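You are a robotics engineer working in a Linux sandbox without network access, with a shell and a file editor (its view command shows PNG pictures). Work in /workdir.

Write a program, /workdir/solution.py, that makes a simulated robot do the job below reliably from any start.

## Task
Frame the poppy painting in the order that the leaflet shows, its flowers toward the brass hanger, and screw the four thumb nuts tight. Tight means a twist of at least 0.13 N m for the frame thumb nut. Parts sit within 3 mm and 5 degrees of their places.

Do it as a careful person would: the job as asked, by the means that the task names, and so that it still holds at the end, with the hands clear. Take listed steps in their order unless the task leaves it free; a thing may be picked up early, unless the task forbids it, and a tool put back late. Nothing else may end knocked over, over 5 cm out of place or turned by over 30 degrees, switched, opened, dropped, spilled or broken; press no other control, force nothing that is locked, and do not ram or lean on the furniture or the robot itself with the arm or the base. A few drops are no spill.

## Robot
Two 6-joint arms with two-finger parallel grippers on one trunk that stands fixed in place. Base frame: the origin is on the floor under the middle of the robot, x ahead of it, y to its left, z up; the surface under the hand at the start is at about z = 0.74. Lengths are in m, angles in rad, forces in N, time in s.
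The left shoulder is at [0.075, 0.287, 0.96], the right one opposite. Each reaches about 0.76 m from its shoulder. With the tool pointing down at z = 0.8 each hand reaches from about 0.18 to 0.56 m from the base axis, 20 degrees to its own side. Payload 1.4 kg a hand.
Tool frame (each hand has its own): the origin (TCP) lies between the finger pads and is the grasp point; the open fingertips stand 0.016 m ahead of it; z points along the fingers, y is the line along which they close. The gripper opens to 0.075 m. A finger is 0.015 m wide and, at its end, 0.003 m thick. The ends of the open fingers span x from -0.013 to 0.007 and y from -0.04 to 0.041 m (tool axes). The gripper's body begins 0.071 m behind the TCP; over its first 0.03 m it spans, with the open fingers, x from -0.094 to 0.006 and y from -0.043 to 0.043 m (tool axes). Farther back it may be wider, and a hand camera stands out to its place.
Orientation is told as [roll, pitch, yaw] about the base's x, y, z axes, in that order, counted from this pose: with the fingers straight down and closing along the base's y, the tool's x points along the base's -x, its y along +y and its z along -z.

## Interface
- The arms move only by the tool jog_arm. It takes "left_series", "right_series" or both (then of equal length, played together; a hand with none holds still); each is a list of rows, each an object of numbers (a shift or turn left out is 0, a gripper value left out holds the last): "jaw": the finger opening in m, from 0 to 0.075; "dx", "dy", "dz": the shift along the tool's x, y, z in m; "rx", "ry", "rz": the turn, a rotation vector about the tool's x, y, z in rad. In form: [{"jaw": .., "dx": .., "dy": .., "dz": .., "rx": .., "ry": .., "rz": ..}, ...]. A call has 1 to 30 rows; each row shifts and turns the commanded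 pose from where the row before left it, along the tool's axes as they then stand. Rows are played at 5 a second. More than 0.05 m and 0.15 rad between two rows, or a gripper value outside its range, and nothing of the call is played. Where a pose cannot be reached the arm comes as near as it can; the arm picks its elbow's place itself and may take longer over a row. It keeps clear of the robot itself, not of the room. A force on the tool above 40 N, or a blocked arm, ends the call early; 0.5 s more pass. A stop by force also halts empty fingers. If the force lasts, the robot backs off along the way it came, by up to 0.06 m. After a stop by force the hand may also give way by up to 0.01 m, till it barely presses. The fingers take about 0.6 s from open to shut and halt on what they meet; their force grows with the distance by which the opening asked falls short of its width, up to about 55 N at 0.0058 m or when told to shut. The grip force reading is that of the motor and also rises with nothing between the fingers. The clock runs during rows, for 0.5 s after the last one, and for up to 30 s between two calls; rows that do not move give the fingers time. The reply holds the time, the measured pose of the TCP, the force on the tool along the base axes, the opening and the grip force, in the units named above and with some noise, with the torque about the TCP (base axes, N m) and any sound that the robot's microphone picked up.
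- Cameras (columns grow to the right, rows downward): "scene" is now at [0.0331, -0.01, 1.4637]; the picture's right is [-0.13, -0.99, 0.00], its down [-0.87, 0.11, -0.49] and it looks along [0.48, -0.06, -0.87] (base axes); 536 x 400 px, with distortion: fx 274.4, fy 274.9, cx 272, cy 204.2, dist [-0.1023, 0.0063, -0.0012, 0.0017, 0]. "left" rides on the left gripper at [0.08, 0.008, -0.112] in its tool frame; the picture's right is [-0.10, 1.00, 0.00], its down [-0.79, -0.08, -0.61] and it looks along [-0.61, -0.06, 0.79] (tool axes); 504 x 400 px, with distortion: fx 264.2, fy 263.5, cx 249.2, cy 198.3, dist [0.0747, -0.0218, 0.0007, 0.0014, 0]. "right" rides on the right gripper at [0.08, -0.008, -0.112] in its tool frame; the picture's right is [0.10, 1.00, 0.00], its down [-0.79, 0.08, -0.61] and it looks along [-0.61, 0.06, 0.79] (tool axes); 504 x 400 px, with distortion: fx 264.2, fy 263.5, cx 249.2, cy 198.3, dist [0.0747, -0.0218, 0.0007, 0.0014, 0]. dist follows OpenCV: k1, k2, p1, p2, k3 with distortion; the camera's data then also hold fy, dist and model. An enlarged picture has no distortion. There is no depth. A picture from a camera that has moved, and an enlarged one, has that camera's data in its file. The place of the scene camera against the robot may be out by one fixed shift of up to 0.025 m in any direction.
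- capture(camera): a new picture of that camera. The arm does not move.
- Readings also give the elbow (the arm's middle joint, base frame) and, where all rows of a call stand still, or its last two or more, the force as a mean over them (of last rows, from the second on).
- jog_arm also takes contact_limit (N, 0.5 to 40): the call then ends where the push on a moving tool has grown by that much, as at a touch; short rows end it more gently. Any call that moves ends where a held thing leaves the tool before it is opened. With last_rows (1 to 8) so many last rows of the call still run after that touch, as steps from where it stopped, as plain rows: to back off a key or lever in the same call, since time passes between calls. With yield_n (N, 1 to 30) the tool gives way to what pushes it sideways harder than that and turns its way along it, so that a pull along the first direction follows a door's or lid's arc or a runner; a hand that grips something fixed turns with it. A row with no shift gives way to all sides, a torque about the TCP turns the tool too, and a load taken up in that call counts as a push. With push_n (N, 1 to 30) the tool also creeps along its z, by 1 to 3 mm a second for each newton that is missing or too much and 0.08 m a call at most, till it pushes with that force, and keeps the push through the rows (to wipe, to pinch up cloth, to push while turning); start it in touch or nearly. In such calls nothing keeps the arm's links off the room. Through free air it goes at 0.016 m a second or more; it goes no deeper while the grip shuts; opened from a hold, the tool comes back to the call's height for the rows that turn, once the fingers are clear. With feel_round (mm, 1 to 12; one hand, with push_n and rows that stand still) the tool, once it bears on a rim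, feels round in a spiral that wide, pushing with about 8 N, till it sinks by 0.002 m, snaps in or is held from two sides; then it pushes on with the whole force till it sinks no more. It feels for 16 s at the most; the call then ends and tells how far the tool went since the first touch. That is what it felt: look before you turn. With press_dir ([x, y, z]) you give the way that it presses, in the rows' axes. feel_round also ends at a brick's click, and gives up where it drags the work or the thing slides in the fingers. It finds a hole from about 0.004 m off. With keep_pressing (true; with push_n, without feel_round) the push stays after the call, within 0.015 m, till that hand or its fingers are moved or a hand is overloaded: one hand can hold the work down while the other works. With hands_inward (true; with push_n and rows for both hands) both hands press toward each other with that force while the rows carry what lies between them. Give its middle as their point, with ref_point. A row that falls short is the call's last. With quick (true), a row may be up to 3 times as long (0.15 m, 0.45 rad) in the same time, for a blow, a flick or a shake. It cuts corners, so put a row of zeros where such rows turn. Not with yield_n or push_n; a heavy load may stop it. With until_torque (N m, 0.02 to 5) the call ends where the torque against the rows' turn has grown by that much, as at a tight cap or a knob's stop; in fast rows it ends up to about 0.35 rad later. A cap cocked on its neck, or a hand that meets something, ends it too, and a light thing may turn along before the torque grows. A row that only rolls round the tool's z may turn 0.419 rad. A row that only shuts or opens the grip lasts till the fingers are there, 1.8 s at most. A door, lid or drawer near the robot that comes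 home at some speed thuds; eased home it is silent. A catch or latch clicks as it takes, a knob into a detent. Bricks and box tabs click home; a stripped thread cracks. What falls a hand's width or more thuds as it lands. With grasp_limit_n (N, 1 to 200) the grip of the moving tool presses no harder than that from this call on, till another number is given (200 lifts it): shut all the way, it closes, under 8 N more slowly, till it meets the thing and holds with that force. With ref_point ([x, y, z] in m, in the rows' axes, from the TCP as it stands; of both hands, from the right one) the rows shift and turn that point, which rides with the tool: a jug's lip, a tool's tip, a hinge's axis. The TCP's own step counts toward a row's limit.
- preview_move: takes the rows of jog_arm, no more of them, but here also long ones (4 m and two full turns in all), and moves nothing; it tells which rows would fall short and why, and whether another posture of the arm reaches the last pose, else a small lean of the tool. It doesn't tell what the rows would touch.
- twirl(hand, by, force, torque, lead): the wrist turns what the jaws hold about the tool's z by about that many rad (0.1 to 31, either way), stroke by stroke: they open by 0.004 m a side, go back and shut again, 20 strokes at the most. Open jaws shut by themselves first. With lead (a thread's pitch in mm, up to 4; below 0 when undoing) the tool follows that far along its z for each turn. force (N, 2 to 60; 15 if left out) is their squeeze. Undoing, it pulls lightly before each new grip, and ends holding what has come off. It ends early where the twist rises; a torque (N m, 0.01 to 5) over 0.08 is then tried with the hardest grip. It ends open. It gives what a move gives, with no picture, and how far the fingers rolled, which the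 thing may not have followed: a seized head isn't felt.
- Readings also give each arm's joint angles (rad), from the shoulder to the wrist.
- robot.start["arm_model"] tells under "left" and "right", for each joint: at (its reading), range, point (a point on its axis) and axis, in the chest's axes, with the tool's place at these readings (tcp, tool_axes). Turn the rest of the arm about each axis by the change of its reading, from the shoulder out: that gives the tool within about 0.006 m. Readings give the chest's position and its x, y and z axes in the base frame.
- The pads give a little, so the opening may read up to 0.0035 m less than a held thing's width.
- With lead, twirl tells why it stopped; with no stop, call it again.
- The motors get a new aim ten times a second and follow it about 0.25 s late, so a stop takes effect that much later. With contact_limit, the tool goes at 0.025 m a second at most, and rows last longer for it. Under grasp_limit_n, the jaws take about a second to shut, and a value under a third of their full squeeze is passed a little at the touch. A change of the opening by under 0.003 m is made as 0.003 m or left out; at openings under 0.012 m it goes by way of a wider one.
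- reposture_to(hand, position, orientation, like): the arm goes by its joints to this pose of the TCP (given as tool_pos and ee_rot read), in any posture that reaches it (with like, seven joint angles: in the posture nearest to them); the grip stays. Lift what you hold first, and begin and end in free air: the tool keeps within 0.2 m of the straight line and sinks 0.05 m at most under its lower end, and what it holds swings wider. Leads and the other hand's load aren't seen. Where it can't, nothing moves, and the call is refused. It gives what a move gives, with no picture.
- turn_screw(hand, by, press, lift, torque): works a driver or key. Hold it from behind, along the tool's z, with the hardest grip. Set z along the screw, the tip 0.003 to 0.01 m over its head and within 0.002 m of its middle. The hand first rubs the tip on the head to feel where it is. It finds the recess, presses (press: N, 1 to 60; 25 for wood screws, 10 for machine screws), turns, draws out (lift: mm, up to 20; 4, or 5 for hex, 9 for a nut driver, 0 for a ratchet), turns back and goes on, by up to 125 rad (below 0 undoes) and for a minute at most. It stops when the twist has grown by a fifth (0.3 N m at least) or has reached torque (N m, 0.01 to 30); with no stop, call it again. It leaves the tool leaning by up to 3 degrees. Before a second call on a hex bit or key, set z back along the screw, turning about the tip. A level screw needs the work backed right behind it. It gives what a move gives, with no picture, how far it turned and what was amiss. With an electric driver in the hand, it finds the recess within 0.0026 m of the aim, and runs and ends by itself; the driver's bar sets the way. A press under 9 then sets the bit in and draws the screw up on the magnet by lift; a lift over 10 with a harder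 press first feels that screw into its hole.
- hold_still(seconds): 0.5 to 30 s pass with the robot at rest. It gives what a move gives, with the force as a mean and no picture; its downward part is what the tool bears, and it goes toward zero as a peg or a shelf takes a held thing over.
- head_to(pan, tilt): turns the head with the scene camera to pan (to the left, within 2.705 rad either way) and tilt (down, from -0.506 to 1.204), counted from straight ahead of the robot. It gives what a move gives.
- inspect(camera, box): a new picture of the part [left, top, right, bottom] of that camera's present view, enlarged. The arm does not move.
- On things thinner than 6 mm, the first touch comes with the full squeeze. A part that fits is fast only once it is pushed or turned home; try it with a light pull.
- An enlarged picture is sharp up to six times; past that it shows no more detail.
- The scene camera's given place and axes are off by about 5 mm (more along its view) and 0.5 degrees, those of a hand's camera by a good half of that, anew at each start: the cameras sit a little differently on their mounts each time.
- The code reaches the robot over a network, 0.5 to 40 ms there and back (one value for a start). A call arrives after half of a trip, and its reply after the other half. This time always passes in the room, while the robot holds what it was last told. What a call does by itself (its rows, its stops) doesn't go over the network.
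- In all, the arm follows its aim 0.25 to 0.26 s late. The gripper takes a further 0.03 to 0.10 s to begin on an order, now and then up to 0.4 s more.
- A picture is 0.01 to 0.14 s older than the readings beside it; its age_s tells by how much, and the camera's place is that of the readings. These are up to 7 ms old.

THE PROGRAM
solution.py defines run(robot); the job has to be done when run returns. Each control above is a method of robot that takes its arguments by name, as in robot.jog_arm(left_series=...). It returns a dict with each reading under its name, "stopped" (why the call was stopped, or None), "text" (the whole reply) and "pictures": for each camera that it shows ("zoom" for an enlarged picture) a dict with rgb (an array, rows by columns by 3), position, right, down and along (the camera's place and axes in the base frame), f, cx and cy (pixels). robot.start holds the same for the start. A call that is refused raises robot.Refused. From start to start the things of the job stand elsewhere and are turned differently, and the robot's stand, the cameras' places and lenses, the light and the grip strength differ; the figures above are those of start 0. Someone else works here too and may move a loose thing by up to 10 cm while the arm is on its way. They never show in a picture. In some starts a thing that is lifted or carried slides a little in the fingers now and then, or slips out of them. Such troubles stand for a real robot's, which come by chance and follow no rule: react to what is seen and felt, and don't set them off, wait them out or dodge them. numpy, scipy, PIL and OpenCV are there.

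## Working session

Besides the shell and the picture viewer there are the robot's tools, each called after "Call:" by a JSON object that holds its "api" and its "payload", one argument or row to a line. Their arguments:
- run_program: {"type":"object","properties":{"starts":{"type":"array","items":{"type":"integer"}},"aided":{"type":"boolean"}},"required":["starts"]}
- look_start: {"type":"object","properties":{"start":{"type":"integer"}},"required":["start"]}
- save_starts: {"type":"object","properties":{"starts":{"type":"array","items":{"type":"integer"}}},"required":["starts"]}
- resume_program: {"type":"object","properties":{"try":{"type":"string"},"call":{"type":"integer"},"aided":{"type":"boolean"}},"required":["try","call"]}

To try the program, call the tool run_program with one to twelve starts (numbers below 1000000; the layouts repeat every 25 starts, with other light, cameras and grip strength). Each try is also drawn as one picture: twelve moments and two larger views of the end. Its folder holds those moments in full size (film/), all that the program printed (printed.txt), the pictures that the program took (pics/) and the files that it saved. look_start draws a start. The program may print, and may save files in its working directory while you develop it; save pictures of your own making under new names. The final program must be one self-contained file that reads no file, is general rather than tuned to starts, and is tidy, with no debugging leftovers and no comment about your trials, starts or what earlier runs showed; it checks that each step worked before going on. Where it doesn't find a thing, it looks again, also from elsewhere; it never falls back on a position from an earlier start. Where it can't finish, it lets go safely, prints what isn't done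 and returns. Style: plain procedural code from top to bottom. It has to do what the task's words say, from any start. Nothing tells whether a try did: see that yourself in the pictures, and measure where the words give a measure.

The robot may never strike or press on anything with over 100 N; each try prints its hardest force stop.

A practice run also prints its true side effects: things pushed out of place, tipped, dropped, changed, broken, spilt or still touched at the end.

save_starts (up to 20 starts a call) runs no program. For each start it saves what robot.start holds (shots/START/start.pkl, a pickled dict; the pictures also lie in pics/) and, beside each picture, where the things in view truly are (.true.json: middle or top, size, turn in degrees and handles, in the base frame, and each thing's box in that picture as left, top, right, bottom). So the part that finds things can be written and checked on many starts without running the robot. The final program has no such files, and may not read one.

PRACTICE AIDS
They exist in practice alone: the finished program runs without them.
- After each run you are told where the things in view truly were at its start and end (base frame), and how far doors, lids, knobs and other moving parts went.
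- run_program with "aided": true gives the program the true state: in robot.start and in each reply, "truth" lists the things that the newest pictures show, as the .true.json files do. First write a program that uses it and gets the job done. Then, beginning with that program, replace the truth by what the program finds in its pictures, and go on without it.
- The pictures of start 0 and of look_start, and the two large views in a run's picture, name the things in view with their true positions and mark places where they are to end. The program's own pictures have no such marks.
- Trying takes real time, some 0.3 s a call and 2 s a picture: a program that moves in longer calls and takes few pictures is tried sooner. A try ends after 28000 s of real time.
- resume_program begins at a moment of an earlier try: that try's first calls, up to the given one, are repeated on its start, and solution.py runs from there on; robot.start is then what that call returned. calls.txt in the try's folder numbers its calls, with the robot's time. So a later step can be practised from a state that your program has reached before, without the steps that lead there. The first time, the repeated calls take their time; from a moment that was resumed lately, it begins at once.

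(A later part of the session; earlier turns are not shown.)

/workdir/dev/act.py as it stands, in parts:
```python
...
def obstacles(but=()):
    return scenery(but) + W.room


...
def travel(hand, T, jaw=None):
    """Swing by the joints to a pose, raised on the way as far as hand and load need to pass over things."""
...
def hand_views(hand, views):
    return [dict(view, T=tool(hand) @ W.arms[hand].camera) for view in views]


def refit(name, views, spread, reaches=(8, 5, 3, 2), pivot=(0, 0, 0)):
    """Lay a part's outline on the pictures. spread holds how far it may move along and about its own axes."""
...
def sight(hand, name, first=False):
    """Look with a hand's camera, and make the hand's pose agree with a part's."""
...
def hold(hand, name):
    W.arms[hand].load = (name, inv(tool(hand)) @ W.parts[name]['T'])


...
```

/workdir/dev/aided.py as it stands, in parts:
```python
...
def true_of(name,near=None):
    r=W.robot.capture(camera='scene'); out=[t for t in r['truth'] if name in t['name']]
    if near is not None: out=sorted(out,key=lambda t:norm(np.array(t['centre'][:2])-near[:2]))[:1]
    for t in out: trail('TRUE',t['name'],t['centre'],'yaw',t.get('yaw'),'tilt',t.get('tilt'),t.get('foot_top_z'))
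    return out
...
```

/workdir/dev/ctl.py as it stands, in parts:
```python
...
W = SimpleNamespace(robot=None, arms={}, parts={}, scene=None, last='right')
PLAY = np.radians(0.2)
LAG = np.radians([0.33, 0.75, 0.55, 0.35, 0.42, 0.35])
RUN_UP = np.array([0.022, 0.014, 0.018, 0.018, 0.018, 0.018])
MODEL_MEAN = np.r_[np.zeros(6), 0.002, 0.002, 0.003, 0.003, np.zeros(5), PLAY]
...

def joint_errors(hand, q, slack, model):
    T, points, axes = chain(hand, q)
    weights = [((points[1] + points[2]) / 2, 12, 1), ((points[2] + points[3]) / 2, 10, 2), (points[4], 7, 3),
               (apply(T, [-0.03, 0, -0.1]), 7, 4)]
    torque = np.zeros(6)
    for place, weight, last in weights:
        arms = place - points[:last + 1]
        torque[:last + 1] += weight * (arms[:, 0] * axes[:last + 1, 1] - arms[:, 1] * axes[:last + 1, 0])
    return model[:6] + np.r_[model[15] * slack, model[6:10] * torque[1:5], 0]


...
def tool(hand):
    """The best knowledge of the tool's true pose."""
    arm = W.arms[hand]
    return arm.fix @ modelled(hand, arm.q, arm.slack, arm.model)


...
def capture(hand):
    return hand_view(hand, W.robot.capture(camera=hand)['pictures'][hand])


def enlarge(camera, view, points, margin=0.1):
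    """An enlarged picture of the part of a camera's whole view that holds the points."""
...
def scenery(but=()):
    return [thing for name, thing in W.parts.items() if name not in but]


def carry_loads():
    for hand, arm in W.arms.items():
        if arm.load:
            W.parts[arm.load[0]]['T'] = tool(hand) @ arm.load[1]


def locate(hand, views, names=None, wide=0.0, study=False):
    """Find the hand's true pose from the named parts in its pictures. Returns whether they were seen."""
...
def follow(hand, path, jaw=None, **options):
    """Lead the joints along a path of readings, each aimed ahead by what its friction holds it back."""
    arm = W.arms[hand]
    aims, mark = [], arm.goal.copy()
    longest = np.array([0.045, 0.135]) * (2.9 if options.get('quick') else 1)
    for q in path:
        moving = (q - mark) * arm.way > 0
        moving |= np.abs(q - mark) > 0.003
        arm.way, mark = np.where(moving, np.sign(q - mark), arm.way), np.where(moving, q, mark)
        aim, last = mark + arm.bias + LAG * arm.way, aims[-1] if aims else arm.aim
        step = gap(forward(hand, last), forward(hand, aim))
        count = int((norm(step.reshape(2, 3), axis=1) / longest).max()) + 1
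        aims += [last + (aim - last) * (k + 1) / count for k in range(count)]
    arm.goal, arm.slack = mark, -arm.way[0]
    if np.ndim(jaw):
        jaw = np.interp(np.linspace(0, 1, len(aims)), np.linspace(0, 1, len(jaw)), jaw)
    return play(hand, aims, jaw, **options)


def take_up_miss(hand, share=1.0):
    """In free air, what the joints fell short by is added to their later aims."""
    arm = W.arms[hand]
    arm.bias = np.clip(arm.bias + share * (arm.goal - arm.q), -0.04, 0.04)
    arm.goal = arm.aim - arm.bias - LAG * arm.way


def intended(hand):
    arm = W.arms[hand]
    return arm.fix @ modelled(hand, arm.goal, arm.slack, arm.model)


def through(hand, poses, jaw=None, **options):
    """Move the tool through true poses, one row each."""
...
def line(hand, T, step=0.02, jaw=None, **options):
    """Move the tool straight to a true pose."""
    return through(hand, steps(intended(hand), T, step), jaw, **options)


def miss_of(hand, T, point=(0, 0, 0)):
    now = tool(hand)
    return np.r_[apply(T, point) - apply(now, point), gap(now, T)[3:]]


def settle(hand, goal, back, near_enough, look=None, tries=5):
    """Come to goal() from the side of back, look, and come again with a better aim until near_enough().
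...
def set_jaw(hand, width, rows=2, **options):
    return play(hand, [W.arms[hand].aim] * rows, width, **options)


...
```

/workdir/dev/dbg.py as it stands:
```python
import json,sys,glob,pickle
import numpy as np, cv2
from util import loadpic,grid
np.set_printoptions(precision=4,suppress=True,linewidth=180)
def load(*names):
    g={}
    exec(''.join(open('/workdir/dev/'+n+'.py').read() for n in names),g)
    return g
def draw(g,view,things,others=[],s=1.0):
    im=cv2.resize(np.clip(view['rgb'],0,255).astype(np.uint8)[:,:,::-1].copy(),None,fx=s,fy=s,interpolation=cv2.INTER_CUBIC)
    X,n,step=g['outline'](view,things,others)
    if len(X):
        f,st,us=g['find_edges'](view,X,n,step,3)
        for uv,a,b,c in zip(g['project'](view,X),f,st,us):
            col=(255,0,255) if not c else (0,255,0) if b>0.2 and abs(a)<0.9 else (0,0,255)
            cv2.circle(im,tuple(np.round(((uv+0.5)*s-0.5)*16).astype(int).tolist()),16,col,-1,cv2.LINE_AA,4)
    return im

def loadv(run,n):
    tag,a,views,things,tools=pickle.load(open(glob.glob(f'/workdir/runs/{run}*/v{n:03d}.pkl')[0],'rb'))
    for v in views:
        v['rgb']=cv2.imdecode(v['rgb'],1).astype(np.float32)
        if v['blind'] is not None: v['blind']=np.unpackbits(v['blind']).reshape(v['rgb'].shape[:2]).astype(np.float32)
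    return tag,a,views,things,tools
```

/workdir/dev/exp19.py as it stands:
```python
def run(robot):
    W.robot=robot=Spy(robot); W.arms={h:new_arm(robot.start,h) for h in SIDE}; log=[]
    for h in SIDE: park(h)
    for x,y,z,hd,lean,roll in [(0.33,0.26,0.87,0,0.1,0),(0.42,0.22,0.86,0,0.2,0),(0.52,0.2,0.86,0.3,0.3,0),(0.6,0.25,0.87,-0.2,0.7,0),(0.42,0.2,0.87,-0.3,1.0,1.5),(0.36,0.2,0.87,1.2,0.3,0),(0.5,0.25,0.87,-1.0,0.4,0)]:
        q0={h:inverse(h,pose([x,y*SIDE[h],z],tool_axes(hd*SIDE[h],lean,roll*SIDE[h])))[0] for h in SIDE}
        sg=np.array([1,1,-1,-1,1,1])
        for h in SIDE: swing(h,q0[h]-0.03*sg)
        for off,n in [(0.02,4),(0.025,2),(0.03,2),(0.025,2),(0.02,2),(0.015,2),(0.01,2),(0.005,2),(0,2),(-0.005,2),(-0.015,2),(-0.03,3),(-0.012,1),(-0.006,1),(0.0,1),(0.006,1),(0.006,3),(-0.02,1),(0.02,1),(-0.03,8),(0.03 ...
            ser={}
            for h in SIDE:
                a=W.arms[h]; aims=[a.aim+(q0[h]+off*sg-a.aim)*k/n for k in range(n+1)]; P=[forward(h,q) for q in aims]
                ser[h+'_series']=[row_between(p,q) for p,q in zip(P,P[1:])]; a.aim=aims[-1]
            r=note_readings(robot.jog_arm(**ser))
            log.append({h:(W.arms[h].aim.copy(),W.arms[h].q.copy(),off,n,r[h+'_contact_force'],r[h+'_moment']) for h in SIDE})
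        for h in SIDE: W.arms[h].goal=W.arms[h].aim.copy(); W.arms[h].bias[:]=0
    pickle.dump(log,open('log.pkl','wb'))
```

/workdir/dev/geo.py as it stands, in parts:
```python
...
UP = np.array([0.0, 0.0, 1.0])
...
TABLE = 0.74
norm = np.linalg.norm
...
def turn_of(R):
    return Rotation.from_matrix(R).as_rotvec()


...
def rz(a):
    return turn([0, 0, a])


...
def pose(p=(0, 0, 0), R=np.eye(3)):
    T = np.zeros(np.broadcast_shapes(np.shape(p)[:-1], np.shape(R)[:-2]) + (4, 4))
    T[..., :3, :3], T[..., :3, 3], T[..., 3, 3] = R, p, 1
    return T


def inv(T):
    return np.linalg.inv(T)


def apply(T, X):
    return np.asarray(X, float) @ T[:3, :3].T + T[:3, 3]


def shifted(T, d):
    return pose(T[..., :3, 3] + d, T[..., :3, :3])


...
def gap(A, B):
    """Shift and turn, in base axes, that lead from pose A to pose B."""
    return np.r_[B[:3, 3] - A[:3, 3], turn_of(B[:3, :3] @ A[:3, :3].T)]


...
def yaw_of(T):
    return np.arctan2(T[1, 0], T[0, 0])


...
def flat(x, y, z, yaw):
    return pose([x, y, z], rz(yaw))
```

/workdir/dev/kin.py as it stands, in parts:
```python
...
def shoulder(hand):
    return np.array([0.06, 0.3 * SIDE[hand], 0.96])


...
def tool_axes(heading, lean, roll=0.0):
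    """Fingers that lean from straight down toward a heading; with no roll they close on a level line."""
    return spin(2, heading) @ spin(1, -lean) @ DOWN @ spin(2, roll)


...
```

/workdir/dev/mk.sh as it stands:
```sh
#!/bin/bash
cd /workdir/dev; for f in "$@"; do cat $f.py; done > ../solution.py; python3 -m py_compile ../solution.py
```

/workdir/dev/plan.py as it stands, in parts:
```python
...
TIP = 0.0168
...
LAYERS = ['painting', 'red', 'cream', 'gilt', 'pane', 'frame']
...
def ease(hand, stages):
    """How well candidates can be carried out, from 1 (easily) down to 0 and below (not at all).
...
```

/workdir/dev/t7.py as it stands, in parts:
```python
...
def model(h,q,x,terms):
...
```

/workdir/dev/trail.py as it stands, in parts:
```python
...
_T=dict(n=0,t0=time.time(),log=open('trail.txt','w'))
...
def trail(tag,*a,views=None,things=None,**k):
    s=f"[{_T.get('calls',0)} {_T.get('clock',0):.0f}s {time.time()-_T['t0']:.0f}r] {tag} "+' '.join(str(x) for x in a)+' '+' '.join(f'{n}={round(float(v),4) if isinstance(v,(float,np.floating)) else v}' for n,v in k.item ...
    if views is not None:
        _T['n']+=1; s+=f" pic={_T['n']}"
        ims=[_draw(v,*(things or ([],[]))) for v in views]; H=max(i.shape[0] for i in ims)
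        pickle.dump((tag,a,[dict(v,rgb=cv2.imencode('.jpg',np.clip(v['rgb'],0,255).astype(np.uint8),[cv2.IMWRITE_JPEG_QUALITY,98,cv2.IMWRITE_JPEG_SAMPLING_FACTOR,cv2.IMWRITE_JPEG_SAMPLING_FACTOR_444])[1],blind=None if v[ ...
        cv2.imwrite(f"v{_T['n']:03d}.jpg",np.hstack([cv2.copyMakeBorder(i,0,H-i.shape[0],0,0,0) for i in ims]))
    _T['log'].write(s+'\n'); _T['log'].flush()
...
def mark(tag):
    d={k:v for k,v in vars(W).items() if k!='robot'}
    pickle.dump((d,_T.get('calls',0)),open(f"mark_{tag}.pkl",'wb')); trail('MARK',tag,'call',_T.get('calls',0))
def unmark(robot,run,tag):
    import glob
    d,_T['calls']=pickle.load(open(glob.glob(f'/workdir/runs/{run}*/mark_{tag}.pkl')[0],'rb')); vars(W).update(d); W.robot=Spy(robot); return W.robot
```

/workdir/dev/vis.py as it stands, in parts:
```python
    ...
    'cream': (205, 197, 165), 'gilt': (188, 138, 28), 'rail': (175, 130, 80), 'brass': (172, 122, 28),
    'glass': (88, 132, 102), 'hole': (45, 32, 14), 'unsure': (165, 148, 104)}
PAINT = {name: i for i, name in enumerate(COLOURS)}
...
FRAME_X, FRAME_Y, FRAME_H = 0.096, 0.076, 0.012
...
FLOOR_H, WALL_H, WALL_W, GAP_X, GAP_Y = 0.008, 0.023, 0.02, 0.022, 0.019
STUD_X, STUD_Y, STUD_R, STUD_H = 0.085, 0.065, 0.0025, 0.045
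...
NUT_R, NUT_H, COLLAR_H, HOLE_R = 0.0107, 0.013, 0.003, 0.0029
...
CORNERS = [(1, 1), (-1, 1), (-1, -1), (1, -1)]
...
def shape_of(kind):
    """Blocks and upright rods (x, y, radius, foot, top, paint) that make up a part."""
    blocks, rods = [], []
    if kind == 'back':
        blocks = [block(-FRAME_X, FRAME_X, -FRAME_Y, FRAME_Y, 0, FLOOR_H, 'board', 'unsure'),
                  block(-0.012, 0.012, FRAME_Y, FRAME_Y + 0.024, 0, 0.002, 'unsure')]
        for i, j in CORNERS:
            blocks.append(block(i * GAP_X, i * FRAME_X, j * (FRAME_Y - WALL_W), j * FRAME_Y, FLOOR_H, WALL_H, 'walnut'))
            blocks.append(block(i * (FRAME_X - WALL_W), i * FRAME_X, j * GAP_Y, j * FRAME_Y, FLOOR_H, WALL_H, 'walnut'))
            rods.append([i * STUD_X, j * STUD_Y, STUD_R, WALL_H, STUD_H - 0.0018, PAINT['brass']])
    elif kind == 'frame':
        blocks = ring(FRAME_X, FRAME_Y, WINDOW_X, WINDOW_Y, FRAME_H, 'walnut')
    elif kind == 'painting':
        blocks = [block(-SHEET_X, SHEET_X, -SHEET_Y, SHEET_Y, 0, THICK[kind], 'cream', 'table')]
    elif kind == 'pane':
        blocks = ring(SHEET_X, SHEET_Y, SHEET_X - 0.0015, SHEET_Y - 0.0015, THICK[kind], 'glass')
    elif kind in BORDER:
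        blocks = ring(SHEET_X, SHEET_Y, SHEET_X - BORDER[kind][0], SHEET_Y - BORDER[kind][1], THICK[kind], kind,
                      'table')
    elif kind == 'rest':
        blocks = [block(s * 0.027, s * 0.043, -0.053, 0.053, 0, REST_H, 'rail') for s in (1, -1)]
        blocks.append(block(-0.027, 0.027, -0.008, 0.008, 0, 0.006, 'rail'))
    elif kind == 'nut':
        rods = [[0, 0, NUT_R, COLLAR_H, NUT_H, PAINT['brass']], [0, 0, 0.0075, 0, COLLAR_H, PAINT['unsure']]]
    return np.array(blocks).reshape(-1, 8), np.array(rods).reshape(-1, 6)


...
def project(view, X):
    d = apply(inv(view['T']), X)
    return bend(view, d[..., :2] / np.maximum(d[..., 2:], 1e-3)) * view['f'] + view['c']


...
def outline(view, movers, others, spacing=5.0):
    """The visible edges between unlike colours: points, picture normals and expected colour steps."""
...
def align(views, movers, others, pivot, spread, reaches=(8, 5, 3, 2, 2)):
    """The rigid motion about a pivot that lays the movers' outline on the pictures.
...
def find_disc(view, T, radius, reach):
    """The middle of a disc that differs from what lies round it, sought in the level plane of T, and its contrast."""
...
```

```bash
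cd /workdir/dev && grep -h -B1 "SEAT pane" ../runs/023_start{24,13,21}/trail.txt | grep refit | cut -c1-140; cat > t13.py <<'E'
from dbg import *
import re
ims=[]
for s in (24,13,21):
    L=open(f'/workdir/runs/023_start{s}/trail.txt').read().split('\n')
    for i,l in enumerate(L):
        if 'SEAT pane' in l:
            n=int(re.search(r'pic=(\d+)',L[i-1]).group(1)); tag,a,views,things,tools=loadv(f'023_start{s}',n)
            ims.append(np.clip(views[1]['rgb'],0,255).astype(np.uint8)[:,:,::-1])
ims.append(ims[0]*0)
H=max(i.shape[0] for i in ims); Wd=max(i.shape[1] for i in ims); print([i.shape for i in ims])
ims=[cv2.copyMakeBorder(i,0,H-i.shape[0],0,Wd-i.shape[1],0) for i in ims]
cv2.imwrite('/tmp/a.png',np.vstack([np.hstack(ims[:3]),np.hstack(ims[3:6])]))
E
python3 t13.py
```

```text
[222 264s 286r] refit pane [ 0.37  0.39  0.02 -0.97 -0.39  2.98] share=0.8092 count=371 pic=105
[217 264s 266r] refit pane [ -1.82  -7.06   8.06 -26.4  -29.71 -32.33] share=0.5145 count=257 pic=99
[231 282s 282r] refit pane [  2.26  -0.     2.34   0.15 -33.06   0.57] share=0.703 count=329 pic=108
[243 294s 293r] refit pane [-0.71 -0.35  0.27  2.12 -2.44 -2.38] share=0.9091 count=340 pic=116
[228 310s 302r] refit pane [-3.35 -0.53  0.64 10.99 18.04 -8.47] share=0.244 count=61 pic=105
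[(396, 504, 3), (396, 504, 3), (396, 504, 3), (396, 504, 3), (396, 504, 3), (396, 504, 3)]
```

View /tmp/a.png

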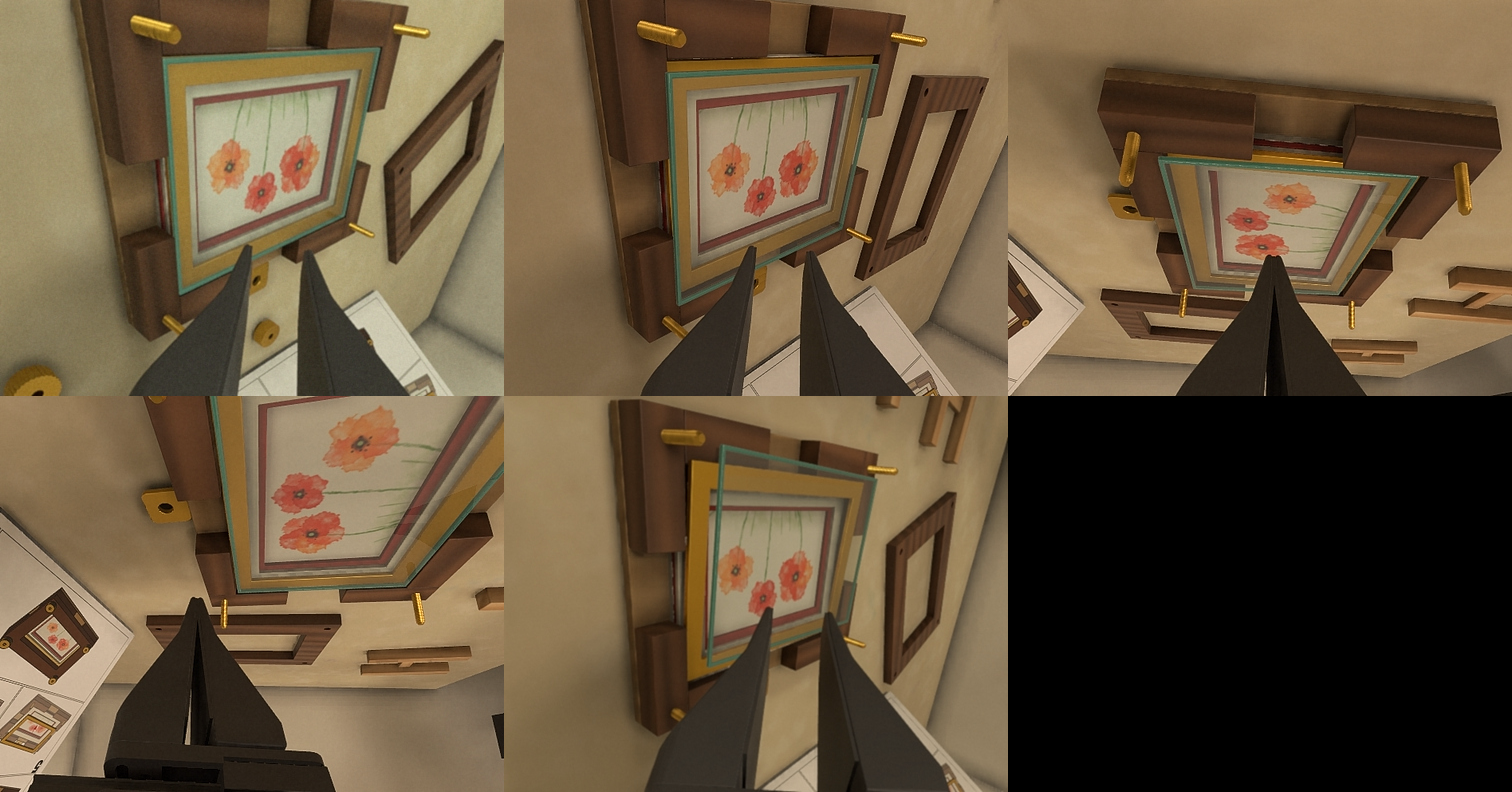

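```bash
cd /workdir/dev && python3 - <<'E'
s=open('ctl.py').read()
s=s.replace("LAG = np.radians([0.33, 0.75, 0.55, 0.35, 0.42, 0.35])\n","")
s=s.replace('''def joint_errors(hand, q, slack, model):
    T, points''','''def weight_torques(hand, q):
    T, points''')
s=s.replace('''    return model[:6] + np.r_[model[15] * slack, model[6:10] * torque[1:5], 0]
''','''    return torque


def joint_errors(hand, q, slack, model):
    return model[:6] + np.r_[model[15] * slack, model[6:10] * weight_torques(hand, q)[1:5], 0]


def lag(hand, q):
    """How far friction holds each sliding joint behind its aim."""
    return np.array([0.0045, 0.002 + 0.0012 * abs(weight_torques(hand, q)[1]), 0.0068, 0.0085, 0.0083, 0.0077])
''')
s=s.replace("mark + arm.bias + LAG * arm.way","mark + arm.bias + lag(hand, mark) * arm.way")
s=s.replace("arm.aim - arm.bias - LAG * arm.way","arm.aim - arm.bias - lag(hand, arm.goal) * arm.way")
open('ctl.py','w').write(s)

open('nut.py','w').write('''

# ---------------------------------------------------------------- the nuts

NUT_JAW = 0.038
FRAME_TOP = WALL_H + FRAME_H
HEADINGS = np.radians(np.arange(-150, 151, 5))
LEANS = np.array([0.26, 0.38, 0.5, 0.62, 0.74, 0.86])


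def nut_grips(headings, lean, low):
    """Tool poses, counted from the middle of what a nut stands on, with the fingertips low over it."""
    R = tool_axes(headings, lean)
    middle = np.array([-0.001, 0, TIP - (0.009 - low - 0.006 * np.sin(lean)) / np.cos(lean)])
    return pose(0.009 * UP - R @ middle, R)


def bearing(hand, point):
    return np.arctan2(*(point - shoulder(hand))[1::-1])


def stud(k, height=FRAME_TOP):
    return apply(W.parts['back']['T'], [CORNERS[k][0] * STUD_X, CORNERS[k][1] * STUD_Y, height])


def widest_stroke(hand, point, things):
    """The lean, and the first and last heading, of the longest turn that the hand can make round a point."""
    best = (0.0, 0.0, 0.0)
    headings = bearing(hand, point) + HEADINGS
    for lean in LEANS[:-1]:
        able = ease(hand, [(shifted(nut_grips(headings, lean, 0.003), point), NUT_JAW, things)]) > 0.15
        ends = np.flatnonzero(np.diff(np.r_[0, able, 0])).reshape(-1, 2)
        for first, last in ends:
            if headings[last - 1] - headings[first] > best[1] - best[2] + 0.2:
                best = (lean, headings[last - 1], headings[first])
    return best


def see_held_nut(hand, view):
    """Find the hole of the held nut in an enlarged picture. Returns how clearly it shows."""
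    name = W.arms[hand].load[0]
    carry_loads()
    T = W.parts[name]['T']
    view = enlarge(hand, view, apply(T, [[0.016 * i, 0.016 * j, NUT_H] for i, j in CORNERS]), 0)
    hole, contrast = find_disc(view, T @ pose(NUT_H * UP), HOLE_R, 0.006)
    W.parts[name]['T'] = shifted(T, hole - apply(T, NUT_H * UP))
    trail('held nut', (hole - apply(T, NUT_H * UP)) * 1000, contrast=contrast, views=[view], things=([W.parts[name]], []))
    hold(hand, name)
    return contrast


def take_nut(hand, name, heading, lean):
    arm = W.arms[hand]

    def over(height=0.018):
        return shifted(nut_grips(heading, lean, 0.002), W.parts[name]['T'][:3, 3] + height * UP)

    def look():
        view = capture(hand)
        locate(hand, [view])
        view = enlarge(hand, hand_views(hand, [view])[0], W.parts[name]['T'][:3, 3] + 0.03 * np.array([[1, 1, 0], [-1, -1, 0], [1, -1, 0]]))
        refit(name, [view], [0.004, 0.004, 0, 0, 0, 0], (24, 12, 6, 3))

    travel(hand, over(0.06), NUT_JAW)
    view = capture(hand)
    locate(hand, [view], wide=0.06, study=True)
    refit(name, hand_views(hand, [view]), [0.006, 0.006, 0, 0, 0, 0], (12, 8, 5, 3))
    settle(hand, over, 0.02 * UP, lambda: norm(miss_of(hand, over())[:2]) < 0.0015, look, 3)
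    line(hand, shifted(intended(hand), (over(0)[2, 3] - tool(hand)[2, 3]) * UP), 0.004)
    look()
    trail('at nut', miss_of(hand, over(0)) * 1000)
    set_jaw(hand, 0.0, 6, grasp_limit_n=25)
    held = inv(tool(hand)) @ W.parts[name]['T']
    arm.load = (name, shifted(held, [0, -held[1, 3], 0]))
    trail('jaw', arm.jaw, held[:3, 3] * 1000)
    line(hand, over(0.05), 0.012)
    see_held_nut(hand, capture(hand))
    return abs(arm.jaw - 2 * NUT_R) < 0.003


def put_nut(hand, name, k, heading, lean):
    """Slip the held nut over a stud. Returns whether it went on."""
    arm, R = W.arms[hand], tool_axes(heading, lean)
    toward = rz(heading)[:, 0]
    offset = 0.0

    def over(height=0.003):
        return pose(stud(k, STUD_H + height) + offset * toward - R @ arm.load[1][:3, 3], R)

    def look():
        view = capture(hand)
        near = enlarge(hand, view, stud(k) + 0.045 * np.array([[1, 1, 0], [-1, -1, 0], [1, -1, 0]]), 0)
        locate(hand, [view, near], ['back', 'frame'])

    def near_enough():
        miss = miss_of(hand, over(), arm.load[1][:3, 3])
        trail('over stud', miss * 1000)
        return norm(miss[:3] * [1, 1, 0.2]) < 0.0007

    travel(hand, over(0.035))
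    see_held_nut(hand, sight(hand, 'back', True)[0])
    for offset in (0.0, 0.0012, -0.0012, 0.0, 0.0022, -0.0022):
        settle(hand, over, 0.014 * UP, near_enough, look, 6)
        line(hand, shifted(intended(hand), (over(-0.007)[2, 3] - tool(hand)[2, 3]) * UP), 0.002)
        look()
        depth = stud(k, STUD_H)[2] - W.parts[name]['T'][2, 3]
        trail('on stud', offset, (W.parts[name]['T'][:3, 3] - stud(k, STUD_H)) * 1000, arm.force); true_of('nut', stud(k))
        see_held_nut(hand, capture(hand))
        if depth > 0.003:
            return True
        line(hand, shifted(intended(hand), 0.015 * UP), 0.005)
    return False


def see_assembly(hand):
    """Follow the stacked parts in a hand's picture."""
    view = capture(hand)
    names = ['back'] + LAYERS + list(W.mounted)
    B = W.parts['back']['T']
    motion, share, count, _ = align([view], [W.parts[n] for n in names], scenery(names), B[:3, 3],
                                    [0.004, 0.004, 0.001, 0.004, 0.004, 0.03], (10, 6, 3, 2))
    trail('assembly', gap(B, motion @ B) * 1000, share=share, views=[view], things=([dict(W.parts[n], T=motion @ W.parts[n]['T']) for n in names], []))
    level = flat(*(motion @ B)[:2, 3], TABLE, yaw_of(motion @ B))
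    for n in names:
        W.parts[n]['T'] = level @ inv(B) @ W.parts[n]['T']
    W.arms[hand].fix = level @ inv(motion @ B) @ W.arms[hand].fix
    return hand_views(hand, [view])[0]
''')
open('exp20.py','w').write('''def run(robot):
    robot=unmark(robot,'023_start24','stack'); h='right'; a=W.arms[h]; W.mounted={}; W.last=h
    nuts=[n for n in W.parts if n.startswith('nut')]
    n=min(nuts,key=lambda n:norm(W.parts[n]['T'][:2,3]-shoulder(h)[:2])); p=W.parts[n]['T'][:3,3].copy()
    k=int(np.argmin([norm((stud(k)-shoulder(h))[:2]) for k in range(4)]))
    trail('HELD',take_nut(h,n,bearing(h,p),0.26)); mark('nut')
    trail('ON',put_nut(h,n,k,bearing(h,stud(k)),0.26)); 
    set_jaw(h,NUT_JAW,3,grasp_limit_n=6); a.load=None; W.mounted[n]=k; W.parts[n]['T']=pose(stud(k,0.04)); mark('on')
    lean,hi,lo=widest_stroke(h,stud(k),obstacles(['back',n]+LAYERS)); trail('range',lean,hi,lo); now=bearing(h,stud(k))
    def arc(p,q,step): return shifted(nut_grips(np.linspace(p,q,int(abs(p-q)/step)+2)[1:],lean,0.003),stud(k))
    for s in range(16):
        through(h,arc(now,hi,0.36),NUT_JAW,quick=True)
        v=see_assembly(h); z=enlarge(h,v,stud(k)+0.02*np.array([[1,1,0],[-1,-1,0],[1,-1,1]]),0)
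        refit(n,[z],[0.0005,0.0005,0.002,0,0,0],(12,6,3)); trail('nut z',(W.parts[n]['T'][:3,3]-stud(k))*1000)
        G=arc(hi,hi,1)[0]; trail('err',miss_of(h,G)*1000)
        set_jaw(h,0.0,5); w=a.jaw; gf=_T['last']['right_grip_force']
        through(h,arc(hi,lo,0.3),quick=True); r=_T['last']; now=lo
        trail('STROKE',s,np.array(r['right_moment']),a.force,w,a.jaw,gf,r['right_grip_force'],miss_of(h,arc(lo,lo,1)[0])*1000)
        set_jaw(h,NUT_JAW,2)
        t=true_of('nut',stud(k)); true_of('back'); mark(f's{s}')
        if t and t[0]['foot_top_z'][0]<0.7755 and s>12: break
''')
E
./mk.sh geo kin vis ctl plan act lay nut trail aided exp20; grep "MARK stack" ../runs/023_start*/trail.txt
```

```text
../runs/023_start13/trail.txt:[272 338s 328r] MARK stack call 272 
../runs/023_start21/trail.txt:[261 361s 344r] MARK stack call 261 
../runs/023_start24/trail.txt:[259 317s 330r] MARK stack call 259 
../runs/023_start5/trail.txt:[260 345s 322r] MARK stack call 260 
```

Call:
{"api": "resume_program", "payload": {
  "try": "023_start24",
  "call": 259,
  "aided": true
}}

```text
start 24: the program ran to its end; ended at 505 s after 146 calls; force stops 0; side effects: none; picture: runs/025_start24/film.png
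truly, at the start (base frame, m): frame back middle [0.494, -0.022, 0.763], turned -89.0 degrees; poppy painting middle [0.518, -0.281, 0.755], turned -91.0 degrees; red window mount middle [0.325, 0.062, 0.755], turned -88.0 degrees; cream window mount middle [0.33, -0.32, 0.755], turned -94.0 degrees; gilt slip middle [0.303, -0.121, 0.755], turned -76.0 degrees; acrylic pane middle [0.278, 0.232, 0.755], turned -88.0 degrees; walnut frame middle [0.537, 0.26, 0.746], turned -59.0 degrees; frame thumb nut middle [0.57, -0.169, 0.746], turned 73.0 degrees; frame thumb nut middle [0.525, -0.398, 0.746], turned 31.0 degrees; frame thumb nut middle [0.633, -0.003, 0.746], turned -169.0 degrees; frame thumb nut middle [0.441, -0.397, 0.746], turned -45.0 degrees; sheet rest middle [0.33, -0.32, 0.747], turned -94.0 degrees; sheet rest middle [0.278, 0.232, 0.747], turned -88.0 degrees; sheet rest middle [0.303, -0.121, 0.747], turned -76.0 degrees; sheet rest middle [0.518, -0.281, 0.747], turned -91.0 degrees; sheet rest middle [0.325, 0.062, 0.747], turned -88.0 degrees
truly, at the end (base frame, m): frame back middle [0.494, -0.025, 0.763], turned -89.0 degrees; poppy painting middle [0.483, -0.025, 0.749], turned -89.0 degrees; red window mount middle [0.482, -0.025, 0.752], turned -89.0 degrees; cream window mount middle [0.482, -0.024, 0.755], turned -89.0 degrees; gilt slip middle [0.482, -0.024, 0.758], turned -89.0 degrees; acrylic pane middle [0.482, -0.024, 0.761], turned -89.0 degrees; walnut frame middle [0.482, -0.025, 0.769], turned -89.0 degrees; frame thumb nut middle [0.57, -0.169, 0.746], turned 73.0 degrees; frame thumb nut middle [0.525, -0.398, 0.746], turned 31.0 degrees; frame thumb nut middle [0.633, -0.003, 0.746], turned -169.0 degrees; frame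 thumb nut middle [0.387, -0.157, 0.746], turned -176.0 degrees; sheet rest middle [0.303, -0.121, 0.747], turned -76.0 degrees; sheet rest middle [0.325, 0.062, 0.747], turned -88.0 degrees; sheet rest middle [0.517, -0.281, 0.747], turned -91.0 degrees; sheet rest middle [0.33, -0.32, 0.747], turned -94.0 degrees; sheet rest middle [0.278, 0.231, 0.747], turned -87.0 degrees
truly, parts that move: white box inner wall turns from 90 (shut) to 0 (open) degrees: -0 at the start, -0 to -0 on the way, -0 at the end; white box wall top turns from 90 (shut) to 0 (open) degrees: -0 at the start, -0 to -0 on the way, -0 at the end
```

```bash
cd /workdir/runs && f() { sed 's/^\[\([0-9]*\) [^]]*\]/\1/' | cut -c1-170; }; head -60 025_start24/trail.txt | f
```

```text
259 travel right [ 437.28 -396.05  819.52] lift=0.0 room=0.002 margin=0.7831
261 locate right share=0.9636 count=54 off=[-2.33 -0.76  2.3   9.2   9.6  -6.93] pic=1
261 refit nut3 [ 0.07  0.04 -0.   -0.    0.    0.  ] share=1.0 count=34 pic=2
263 locate right share=0.9718 count=69 off=[-1.04  0.7   0.39 -0.01  0.17 -0.15] pic=3
264 refit nut3 [0.29 0.23 0.   0.   0.   0.  ] share=0.5691 count=103 pic=4
266 locate right share=0.9677 count=61 off=[ 0.83 -0.03 -0.21  0.    0.1  -0.76] pic=5
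267 refit nut3 [0.35 0.08 0.   0.   0.   0.  ] share=0.5519 count=101 pic=6
269 locate right share=0.9552 count=64 off=[-0.64  0.34 -0.   -0.14  0.13 -1.94] pic=7
270 refit nut3 [0.24 0.09 0.   0.   0.   0.  ] share=0.5792 count=106 pic=8
270 at nut [ 1.46 -1.19  0.38  0.56 -2.73  0.32] 
271 jaw 0.0201 [-0.71 -1.66 19.86] 
274 held nut [-0.49  0.41  0.01] contrast=2.1104 pic=9
274 HELD True 
274 MARK nut call 274 
274 travel right [ 418.67 -113.96  839.01] lift=0.0 room=0.002 margin=0.7257
276 locate right share=0.5277 count=128 off=[ 1.75 -3.3  -2.27  8.36 -5.51 15.93] pic=10
276 refit back [ 0.31  0.59 -0.    0.   -0.    2.73] share=0.8 count=24 pic=11
276 locate right share=0.7333 count=22 off=[-0.12 -0.17  0.28 -1.48  0.22 -0.12] pic=12
277 held nut [0.02 0.01 0.  ] contrast=2.183 pic=13
280 locate right share=0.5643 count=80 off=[ 0.96 -0.21  0.74 -0.85 -3.39  2.71] pic=14
280 over stud [-0.68  0.53 -1.13  3.49  4.21 -3.32] 
283 locate right share=0.5547 count=77 off=[ 0.18  0.16 -0.77  0.47 -1.15  2.37] pic=15
283 over stud [-1.13 -0.52 -0.3  -5.98  4.58 -3.04] 
286 locate right share=0.5639 count=78 off=[ 0.07  0.06  0.14  0.29 -0.24  0.28] pic=16
286 over stud [-0.06 -0.56 -0.02 -1.06 -3.77 -0.91] 
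289 locate right share=0.5913 count=72 off=[-0.57 -0.07  0.47 -2.44  2.46  0.06] pic=17
289 on stud 0.0 [-0.42  0.47 -3.81] [ 0.  -0.9  3.2] 
290 TRUE frame thumb nut [0.417, -0.11, 0.792] yaw 1.0 tilt 1 [0.785, 0.799] 
292 held nut [-0.43 -0.26  0.  ] contrast=2.477 pic=18
292 ON True 
293 MARK on call 293 
293 range 0.26 2.3993185040466645 -1.4404058503408605 
295 assembly [-1.82  0.33 -1.23  0.17  1.49 19.43] share=0.2968 pic=19
296 refit nut3 [ 0.   -0.   -0.08  0.    0.    0.  ] share=0.0482 count=8 pic=20
296 nut z [ 0. -0.  5.] 
296 err [ 0.03  2.8  -0.32 11.33  2.18 -0.29] 
298 STROKE 0 [-0.01 -0.08  0.1 ] [-2.6 -3.2  1.3] 0.0043 0.0043 8.4 8.6 [ 1.07 -0.96  0.4  -4.73  3.29 -8.33] 
300 TRUE frame thumb nut [0.387, -0.157, 0.746] yaw -176.0 tilt 0 [0.74, 0.753] 
301 TRUE frame back [0.496, -0.021, 0.763] yaw -89.0 tilt 0 [0.74, 0.785] 
301 MARK s0 call 301 
303 assembly [-0.09  0.01 -0.02  2.34  2.04 -1.49] share=0.293 pic=21
304 refit nut3 [-0.03 -0.03  0.09  0.   -0.    0.  ] share=0.0419 count=7 pic=22
304 nut z [-0. -0.  5.] 
304 err [-1.03  2.96  0.74  9.48  2.43 -2.69] 
306 STROKE 1 [ 0.02 -0.1   0.08] [-4.9 -3.6  1. ] 0.0043 0.0044 8.5 8.4 [  1.27  -1.26   1.22  -4.36   3.13 -11.8 ] 
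308 TRUE frame thumb nut [0.387, -0.157, 0.746] yaw -176.0 tilt 0 [0.74, 0.753] 
309 TRUE frame back [0.496, -0.021, 0.763] yaw -89.0 tilt 0 [0.74, 0.785] 
309 MARK s1 call 309 
311 assembly [0.45 0.46 0.44 0.73 1.14 2.62] share=0.2821 pic=23
312 refit nut3 [ 0.01  0.01  0.01 -0.    0.    0.  ] share=0.0526 count=9 pic=24
312 nut z [ 0. -0.  5.] 
312 err [-1.15  2.83  2.24  6.04  9.09 -2.92] 
314 STROKE 2 [ 0.03 -0.09  0.06] [-3.8 -3.3  0.1] 0.0043 0.0044 8.1 8.7 [ 2.08 -0.42  2.41 -1.31  2.71 -4.38] 
316 TRUE frame thumb nut [0.387, -0.157, 0.746] yaw -176.0 tilt 0 [0.74, 0.753] 
317 TRUE frame back [0.496, -0.022, 0.763] yaw -89.0 tilt 0 [0.74, 0.785] 
317 MARK s2 call 317 
319 assembly [-0.87 -0.56 -0.58  0.39  1.39  0.56] share=0.2934 pic=25
320 refit nut3 [ 0.02  0.02  0.   -0.    0.    0.  ] share=0.0419 count=7 pic=26
320 nut z [-0. -0.  5.] 
320 err [-1.22  2.8   0.25  5.67  2.81 -0.04] 
```

```bash
cd /workdir/dev && python3 - <<'E'
import cv2,numpy as np
r=lambda n:cv2.imread(f'/workdir/runs/025_start24/v{n:03d}.jpg')
f=lambda i:cv2.copyMakeBorder(i,0,400-i.shape[0],0,0,0)
cv2.imwrite('/tmp/a.png',np.vstack([np.hstack([f(r(16)),f(r(6))]),np.hstack([f(r(17)),f(r(19))])]))
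E
```

```text
(no output)
```

View /tmp/a.png

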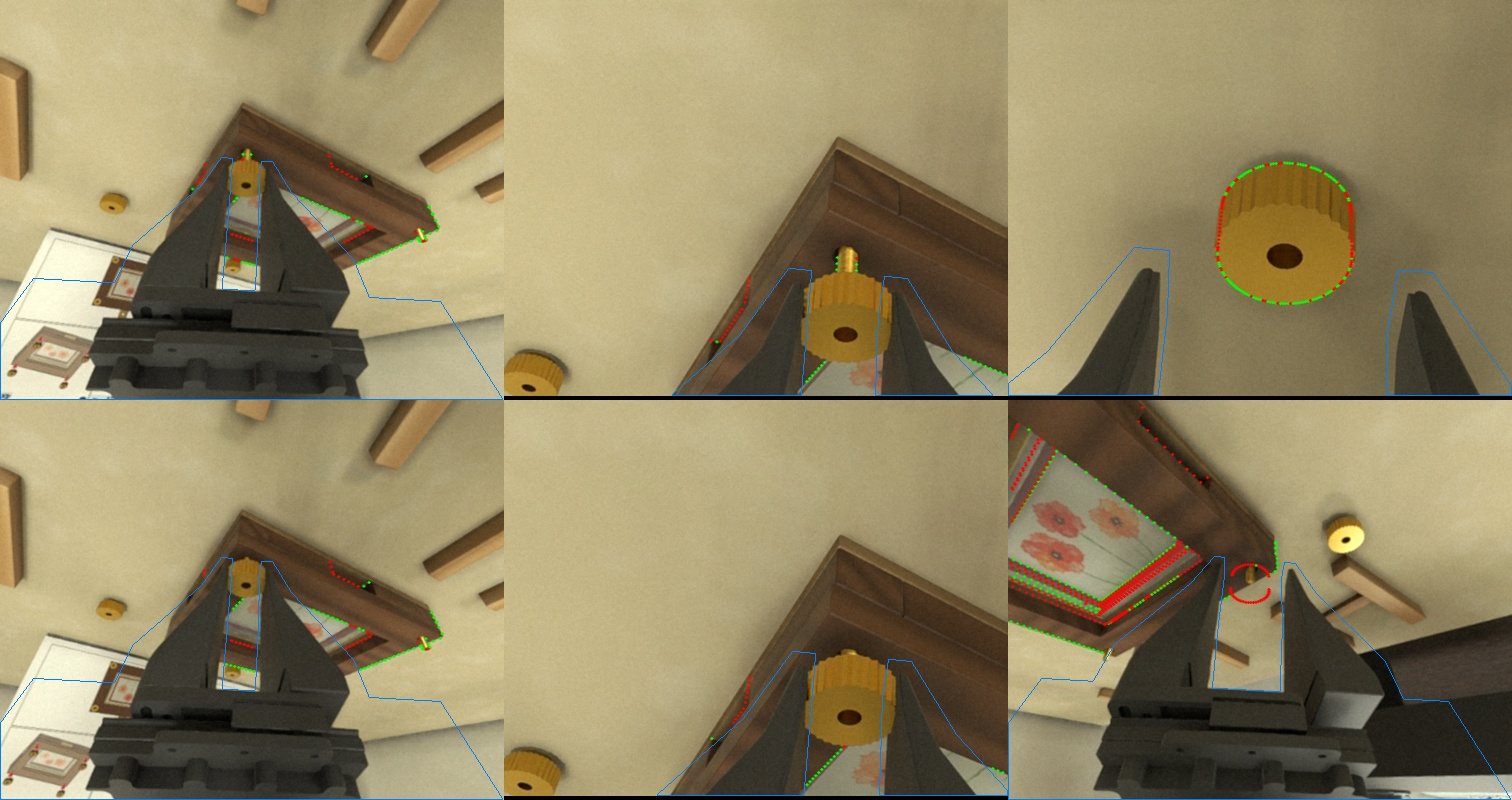

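```bash
cd /workdir/dev && cat > t14.py <<'E'
from dbg import *
src=''.join(open(n+'.py').read() for n in ('geo','kin','vis'))
src=src.replace("'unsure': (165, 148, 104)}","'unsure': (165, 148, 104), 'plank': (122, 90, 52)}").replace("FLOOR_H, 'board', 'unsure')","FLOOR_H, 'board', 'plank')")
g={}; exec(src,g); globals().update(g)
np.set_printoptions(precision=2)
for n in (4,6,8):
    tag,a,views,things,tools=loadv('025',n); t=things[0][0]; eye=views[0]['T'][:3,3]
    M,share,count,cov=align(views,[t],things[1],t['T'][:3,3],[.01,.01,.01,1e-5,1e-5,1e-5],(6,4,3,3,3,3)); print(n,gap(t['T'],M@t['T'])*1000,share,count,np.sqrt(np.diag(cov))[:3]*1000,norm(eye-t['T'][:3,3]))
ims=[]
for n in (10,14,15,16,17):
    tag,a,views,things,tools=loadv('025',n)
    mv=[dict(t,blocks=shape_of(t['kind'])[0]) for t in things[0] if t['kind'] in('back','frame')]; ot=[t for t in things[0]+things[1] if t['kind'] not in('back','frame')]
    P=np.array([0.417,-0.11,0.785])
    M,share,count,cov=align(views,mv,ot,P,[.005]*3+[.02]*3,(8,6,4,3,2,2)); print(n,(apply(M,P)-P)*1000,turn_of(M[:3,:3])*1000,share,count,np.sqrt(np.diag(cov))[:3]*1000)
    if n in(10,16): ims+=[draw(g,v,[dict(t,T=M@t['T']) for t in mv],ot,1.3)[:512] for v in views]
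cv2.imwrite('/tmp/a.png',np.hstack(ims))
E
python3 t14.py
```

```text
4 [-0.97  0.26  1.05  0.    0.    0.  ] 0.5683060109289617 104 [0.22 0.06 0.24] 0.1698932470334846
6 [-0.7   0.18  0.78  0.    0.    0.  ] 0.5597826086956522 103 [0.22 0.06 0.25] 0.1711055438715036
8 [-0.66  0.16  0.64  0.    0.    0.  ] 0.5597826086956522 103 [0.22 0.06 0.21] 0.1579233601387337
10 [ 1.31 -1.13 -0.92] [7.53 0.75 8.65] 0.5567010309278351 163 [0.41 0.2  0.82]
14 [ 0.89 -0.79 -1.05] [ 7.13 -1.03  4.02] 0.7427293064876958 344 [0.24 0.08 0.36]
15 [ 1.31 -0.74 -1.45] [ 8.73 -2.    6.39] 0.7432432432432432 339 [0.25 0.08 0.37]
16 [ 1.49 -0.61 -1.68] [ 9.47 -2.71  7.34] 0.7523584905660378 331 [0.23 0.08 0.36]
17 [-0.68 -0.97  0.45] [ -3.67 -26.05  -1.9 ] 0.5903846153846154 316 [0.23 0.1  0.34]
```

View /tmp/a.png

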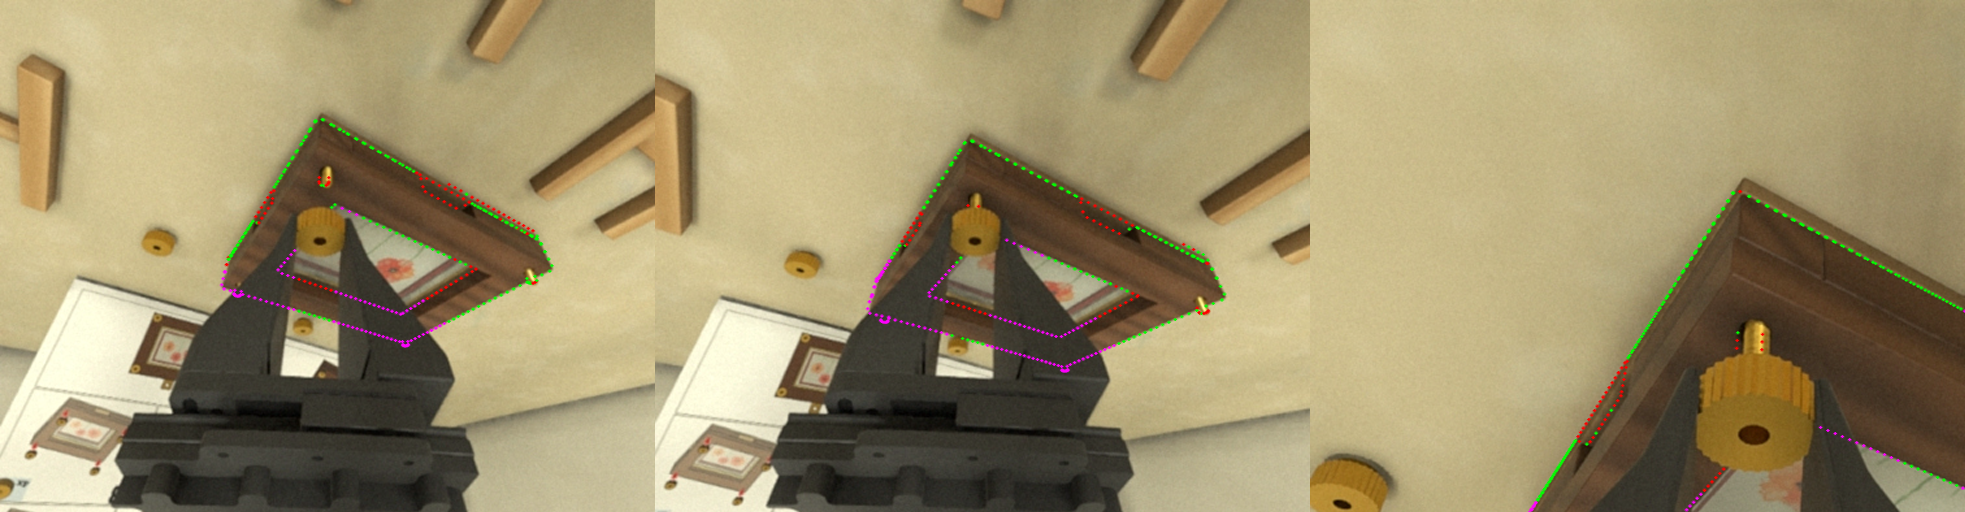

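```bash
cd /workdir/dev && cat >> t14.py <<'E'
tag,a,views,things,tools=loadv('025',16)
mv=[dict(t,blocks=shape_of(t['kind'])[0]) for t in things[0] if t['kind'] in('back','frame')]; ot=[t for t in things[0]+things[1] if t['kind'] not in('back','frame')]
v=views[1]; X,n,step=outline(v,mv,ot); print(np.unique(np.round((X[:,2]-0.74)*1000),return_counts=True))
im=cv2.resize(np.clip(v['rgb']*1.3,0,255).astype(np.uint8)[:,:,::-1].copy(),None,fx=3,fy=3,interpolation=cv2.INTER_CUBIC)
B=mv[0]['T']; P=np.array([0.417,-0.11,0.785]); c=np.sign(apply(inv(B),P))
for z in (0,.008,.023,.035):
    for d in ([.03,0,0],[0,.03,0]):
        p=np.array([c[0]*FRAME_X,c[1]*FRAME_Y,z]); uv=project(v,apply(B,[p,p-c*np.array(d)])); cv2.line(im,*[tuple(((u+.5)*3).astype(int).tolist()) for u in uv],(255,255,0),1)
for z in (.035,.045):
    a=np.linspace(0,6.3,30); uv=project(v,apply(B,np.column_stack([c[0]*STUD_X+.0025*np.cos(a),c[1]*STUD_Y+.0025*np.sin(a),z+0*a]))); cv2.polylines(im,[((uv+.5)*3).astype(np.int32)],False,(255,255,0),1)
cv2.imwrite('/tmp/a.png',im[330:1150,500:1500])
E
python3 t14.py | tail -2
```

```text
17 [-0.68 -0.97  0.45] [ -3.67 -26.05  -1.9 ] 0.5903846153846154 316 [0.23 0.1  0.34]
(array([ 0.,  1.,  4.,  7.,  8.,  9., 11., 13., 16., 18., 20., 23., 35., 38., 40.]), array([106,   1,   1,   1, 221,   3,   3,   1,   1,   1,   1,  10,  49,   2,   2]))
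```

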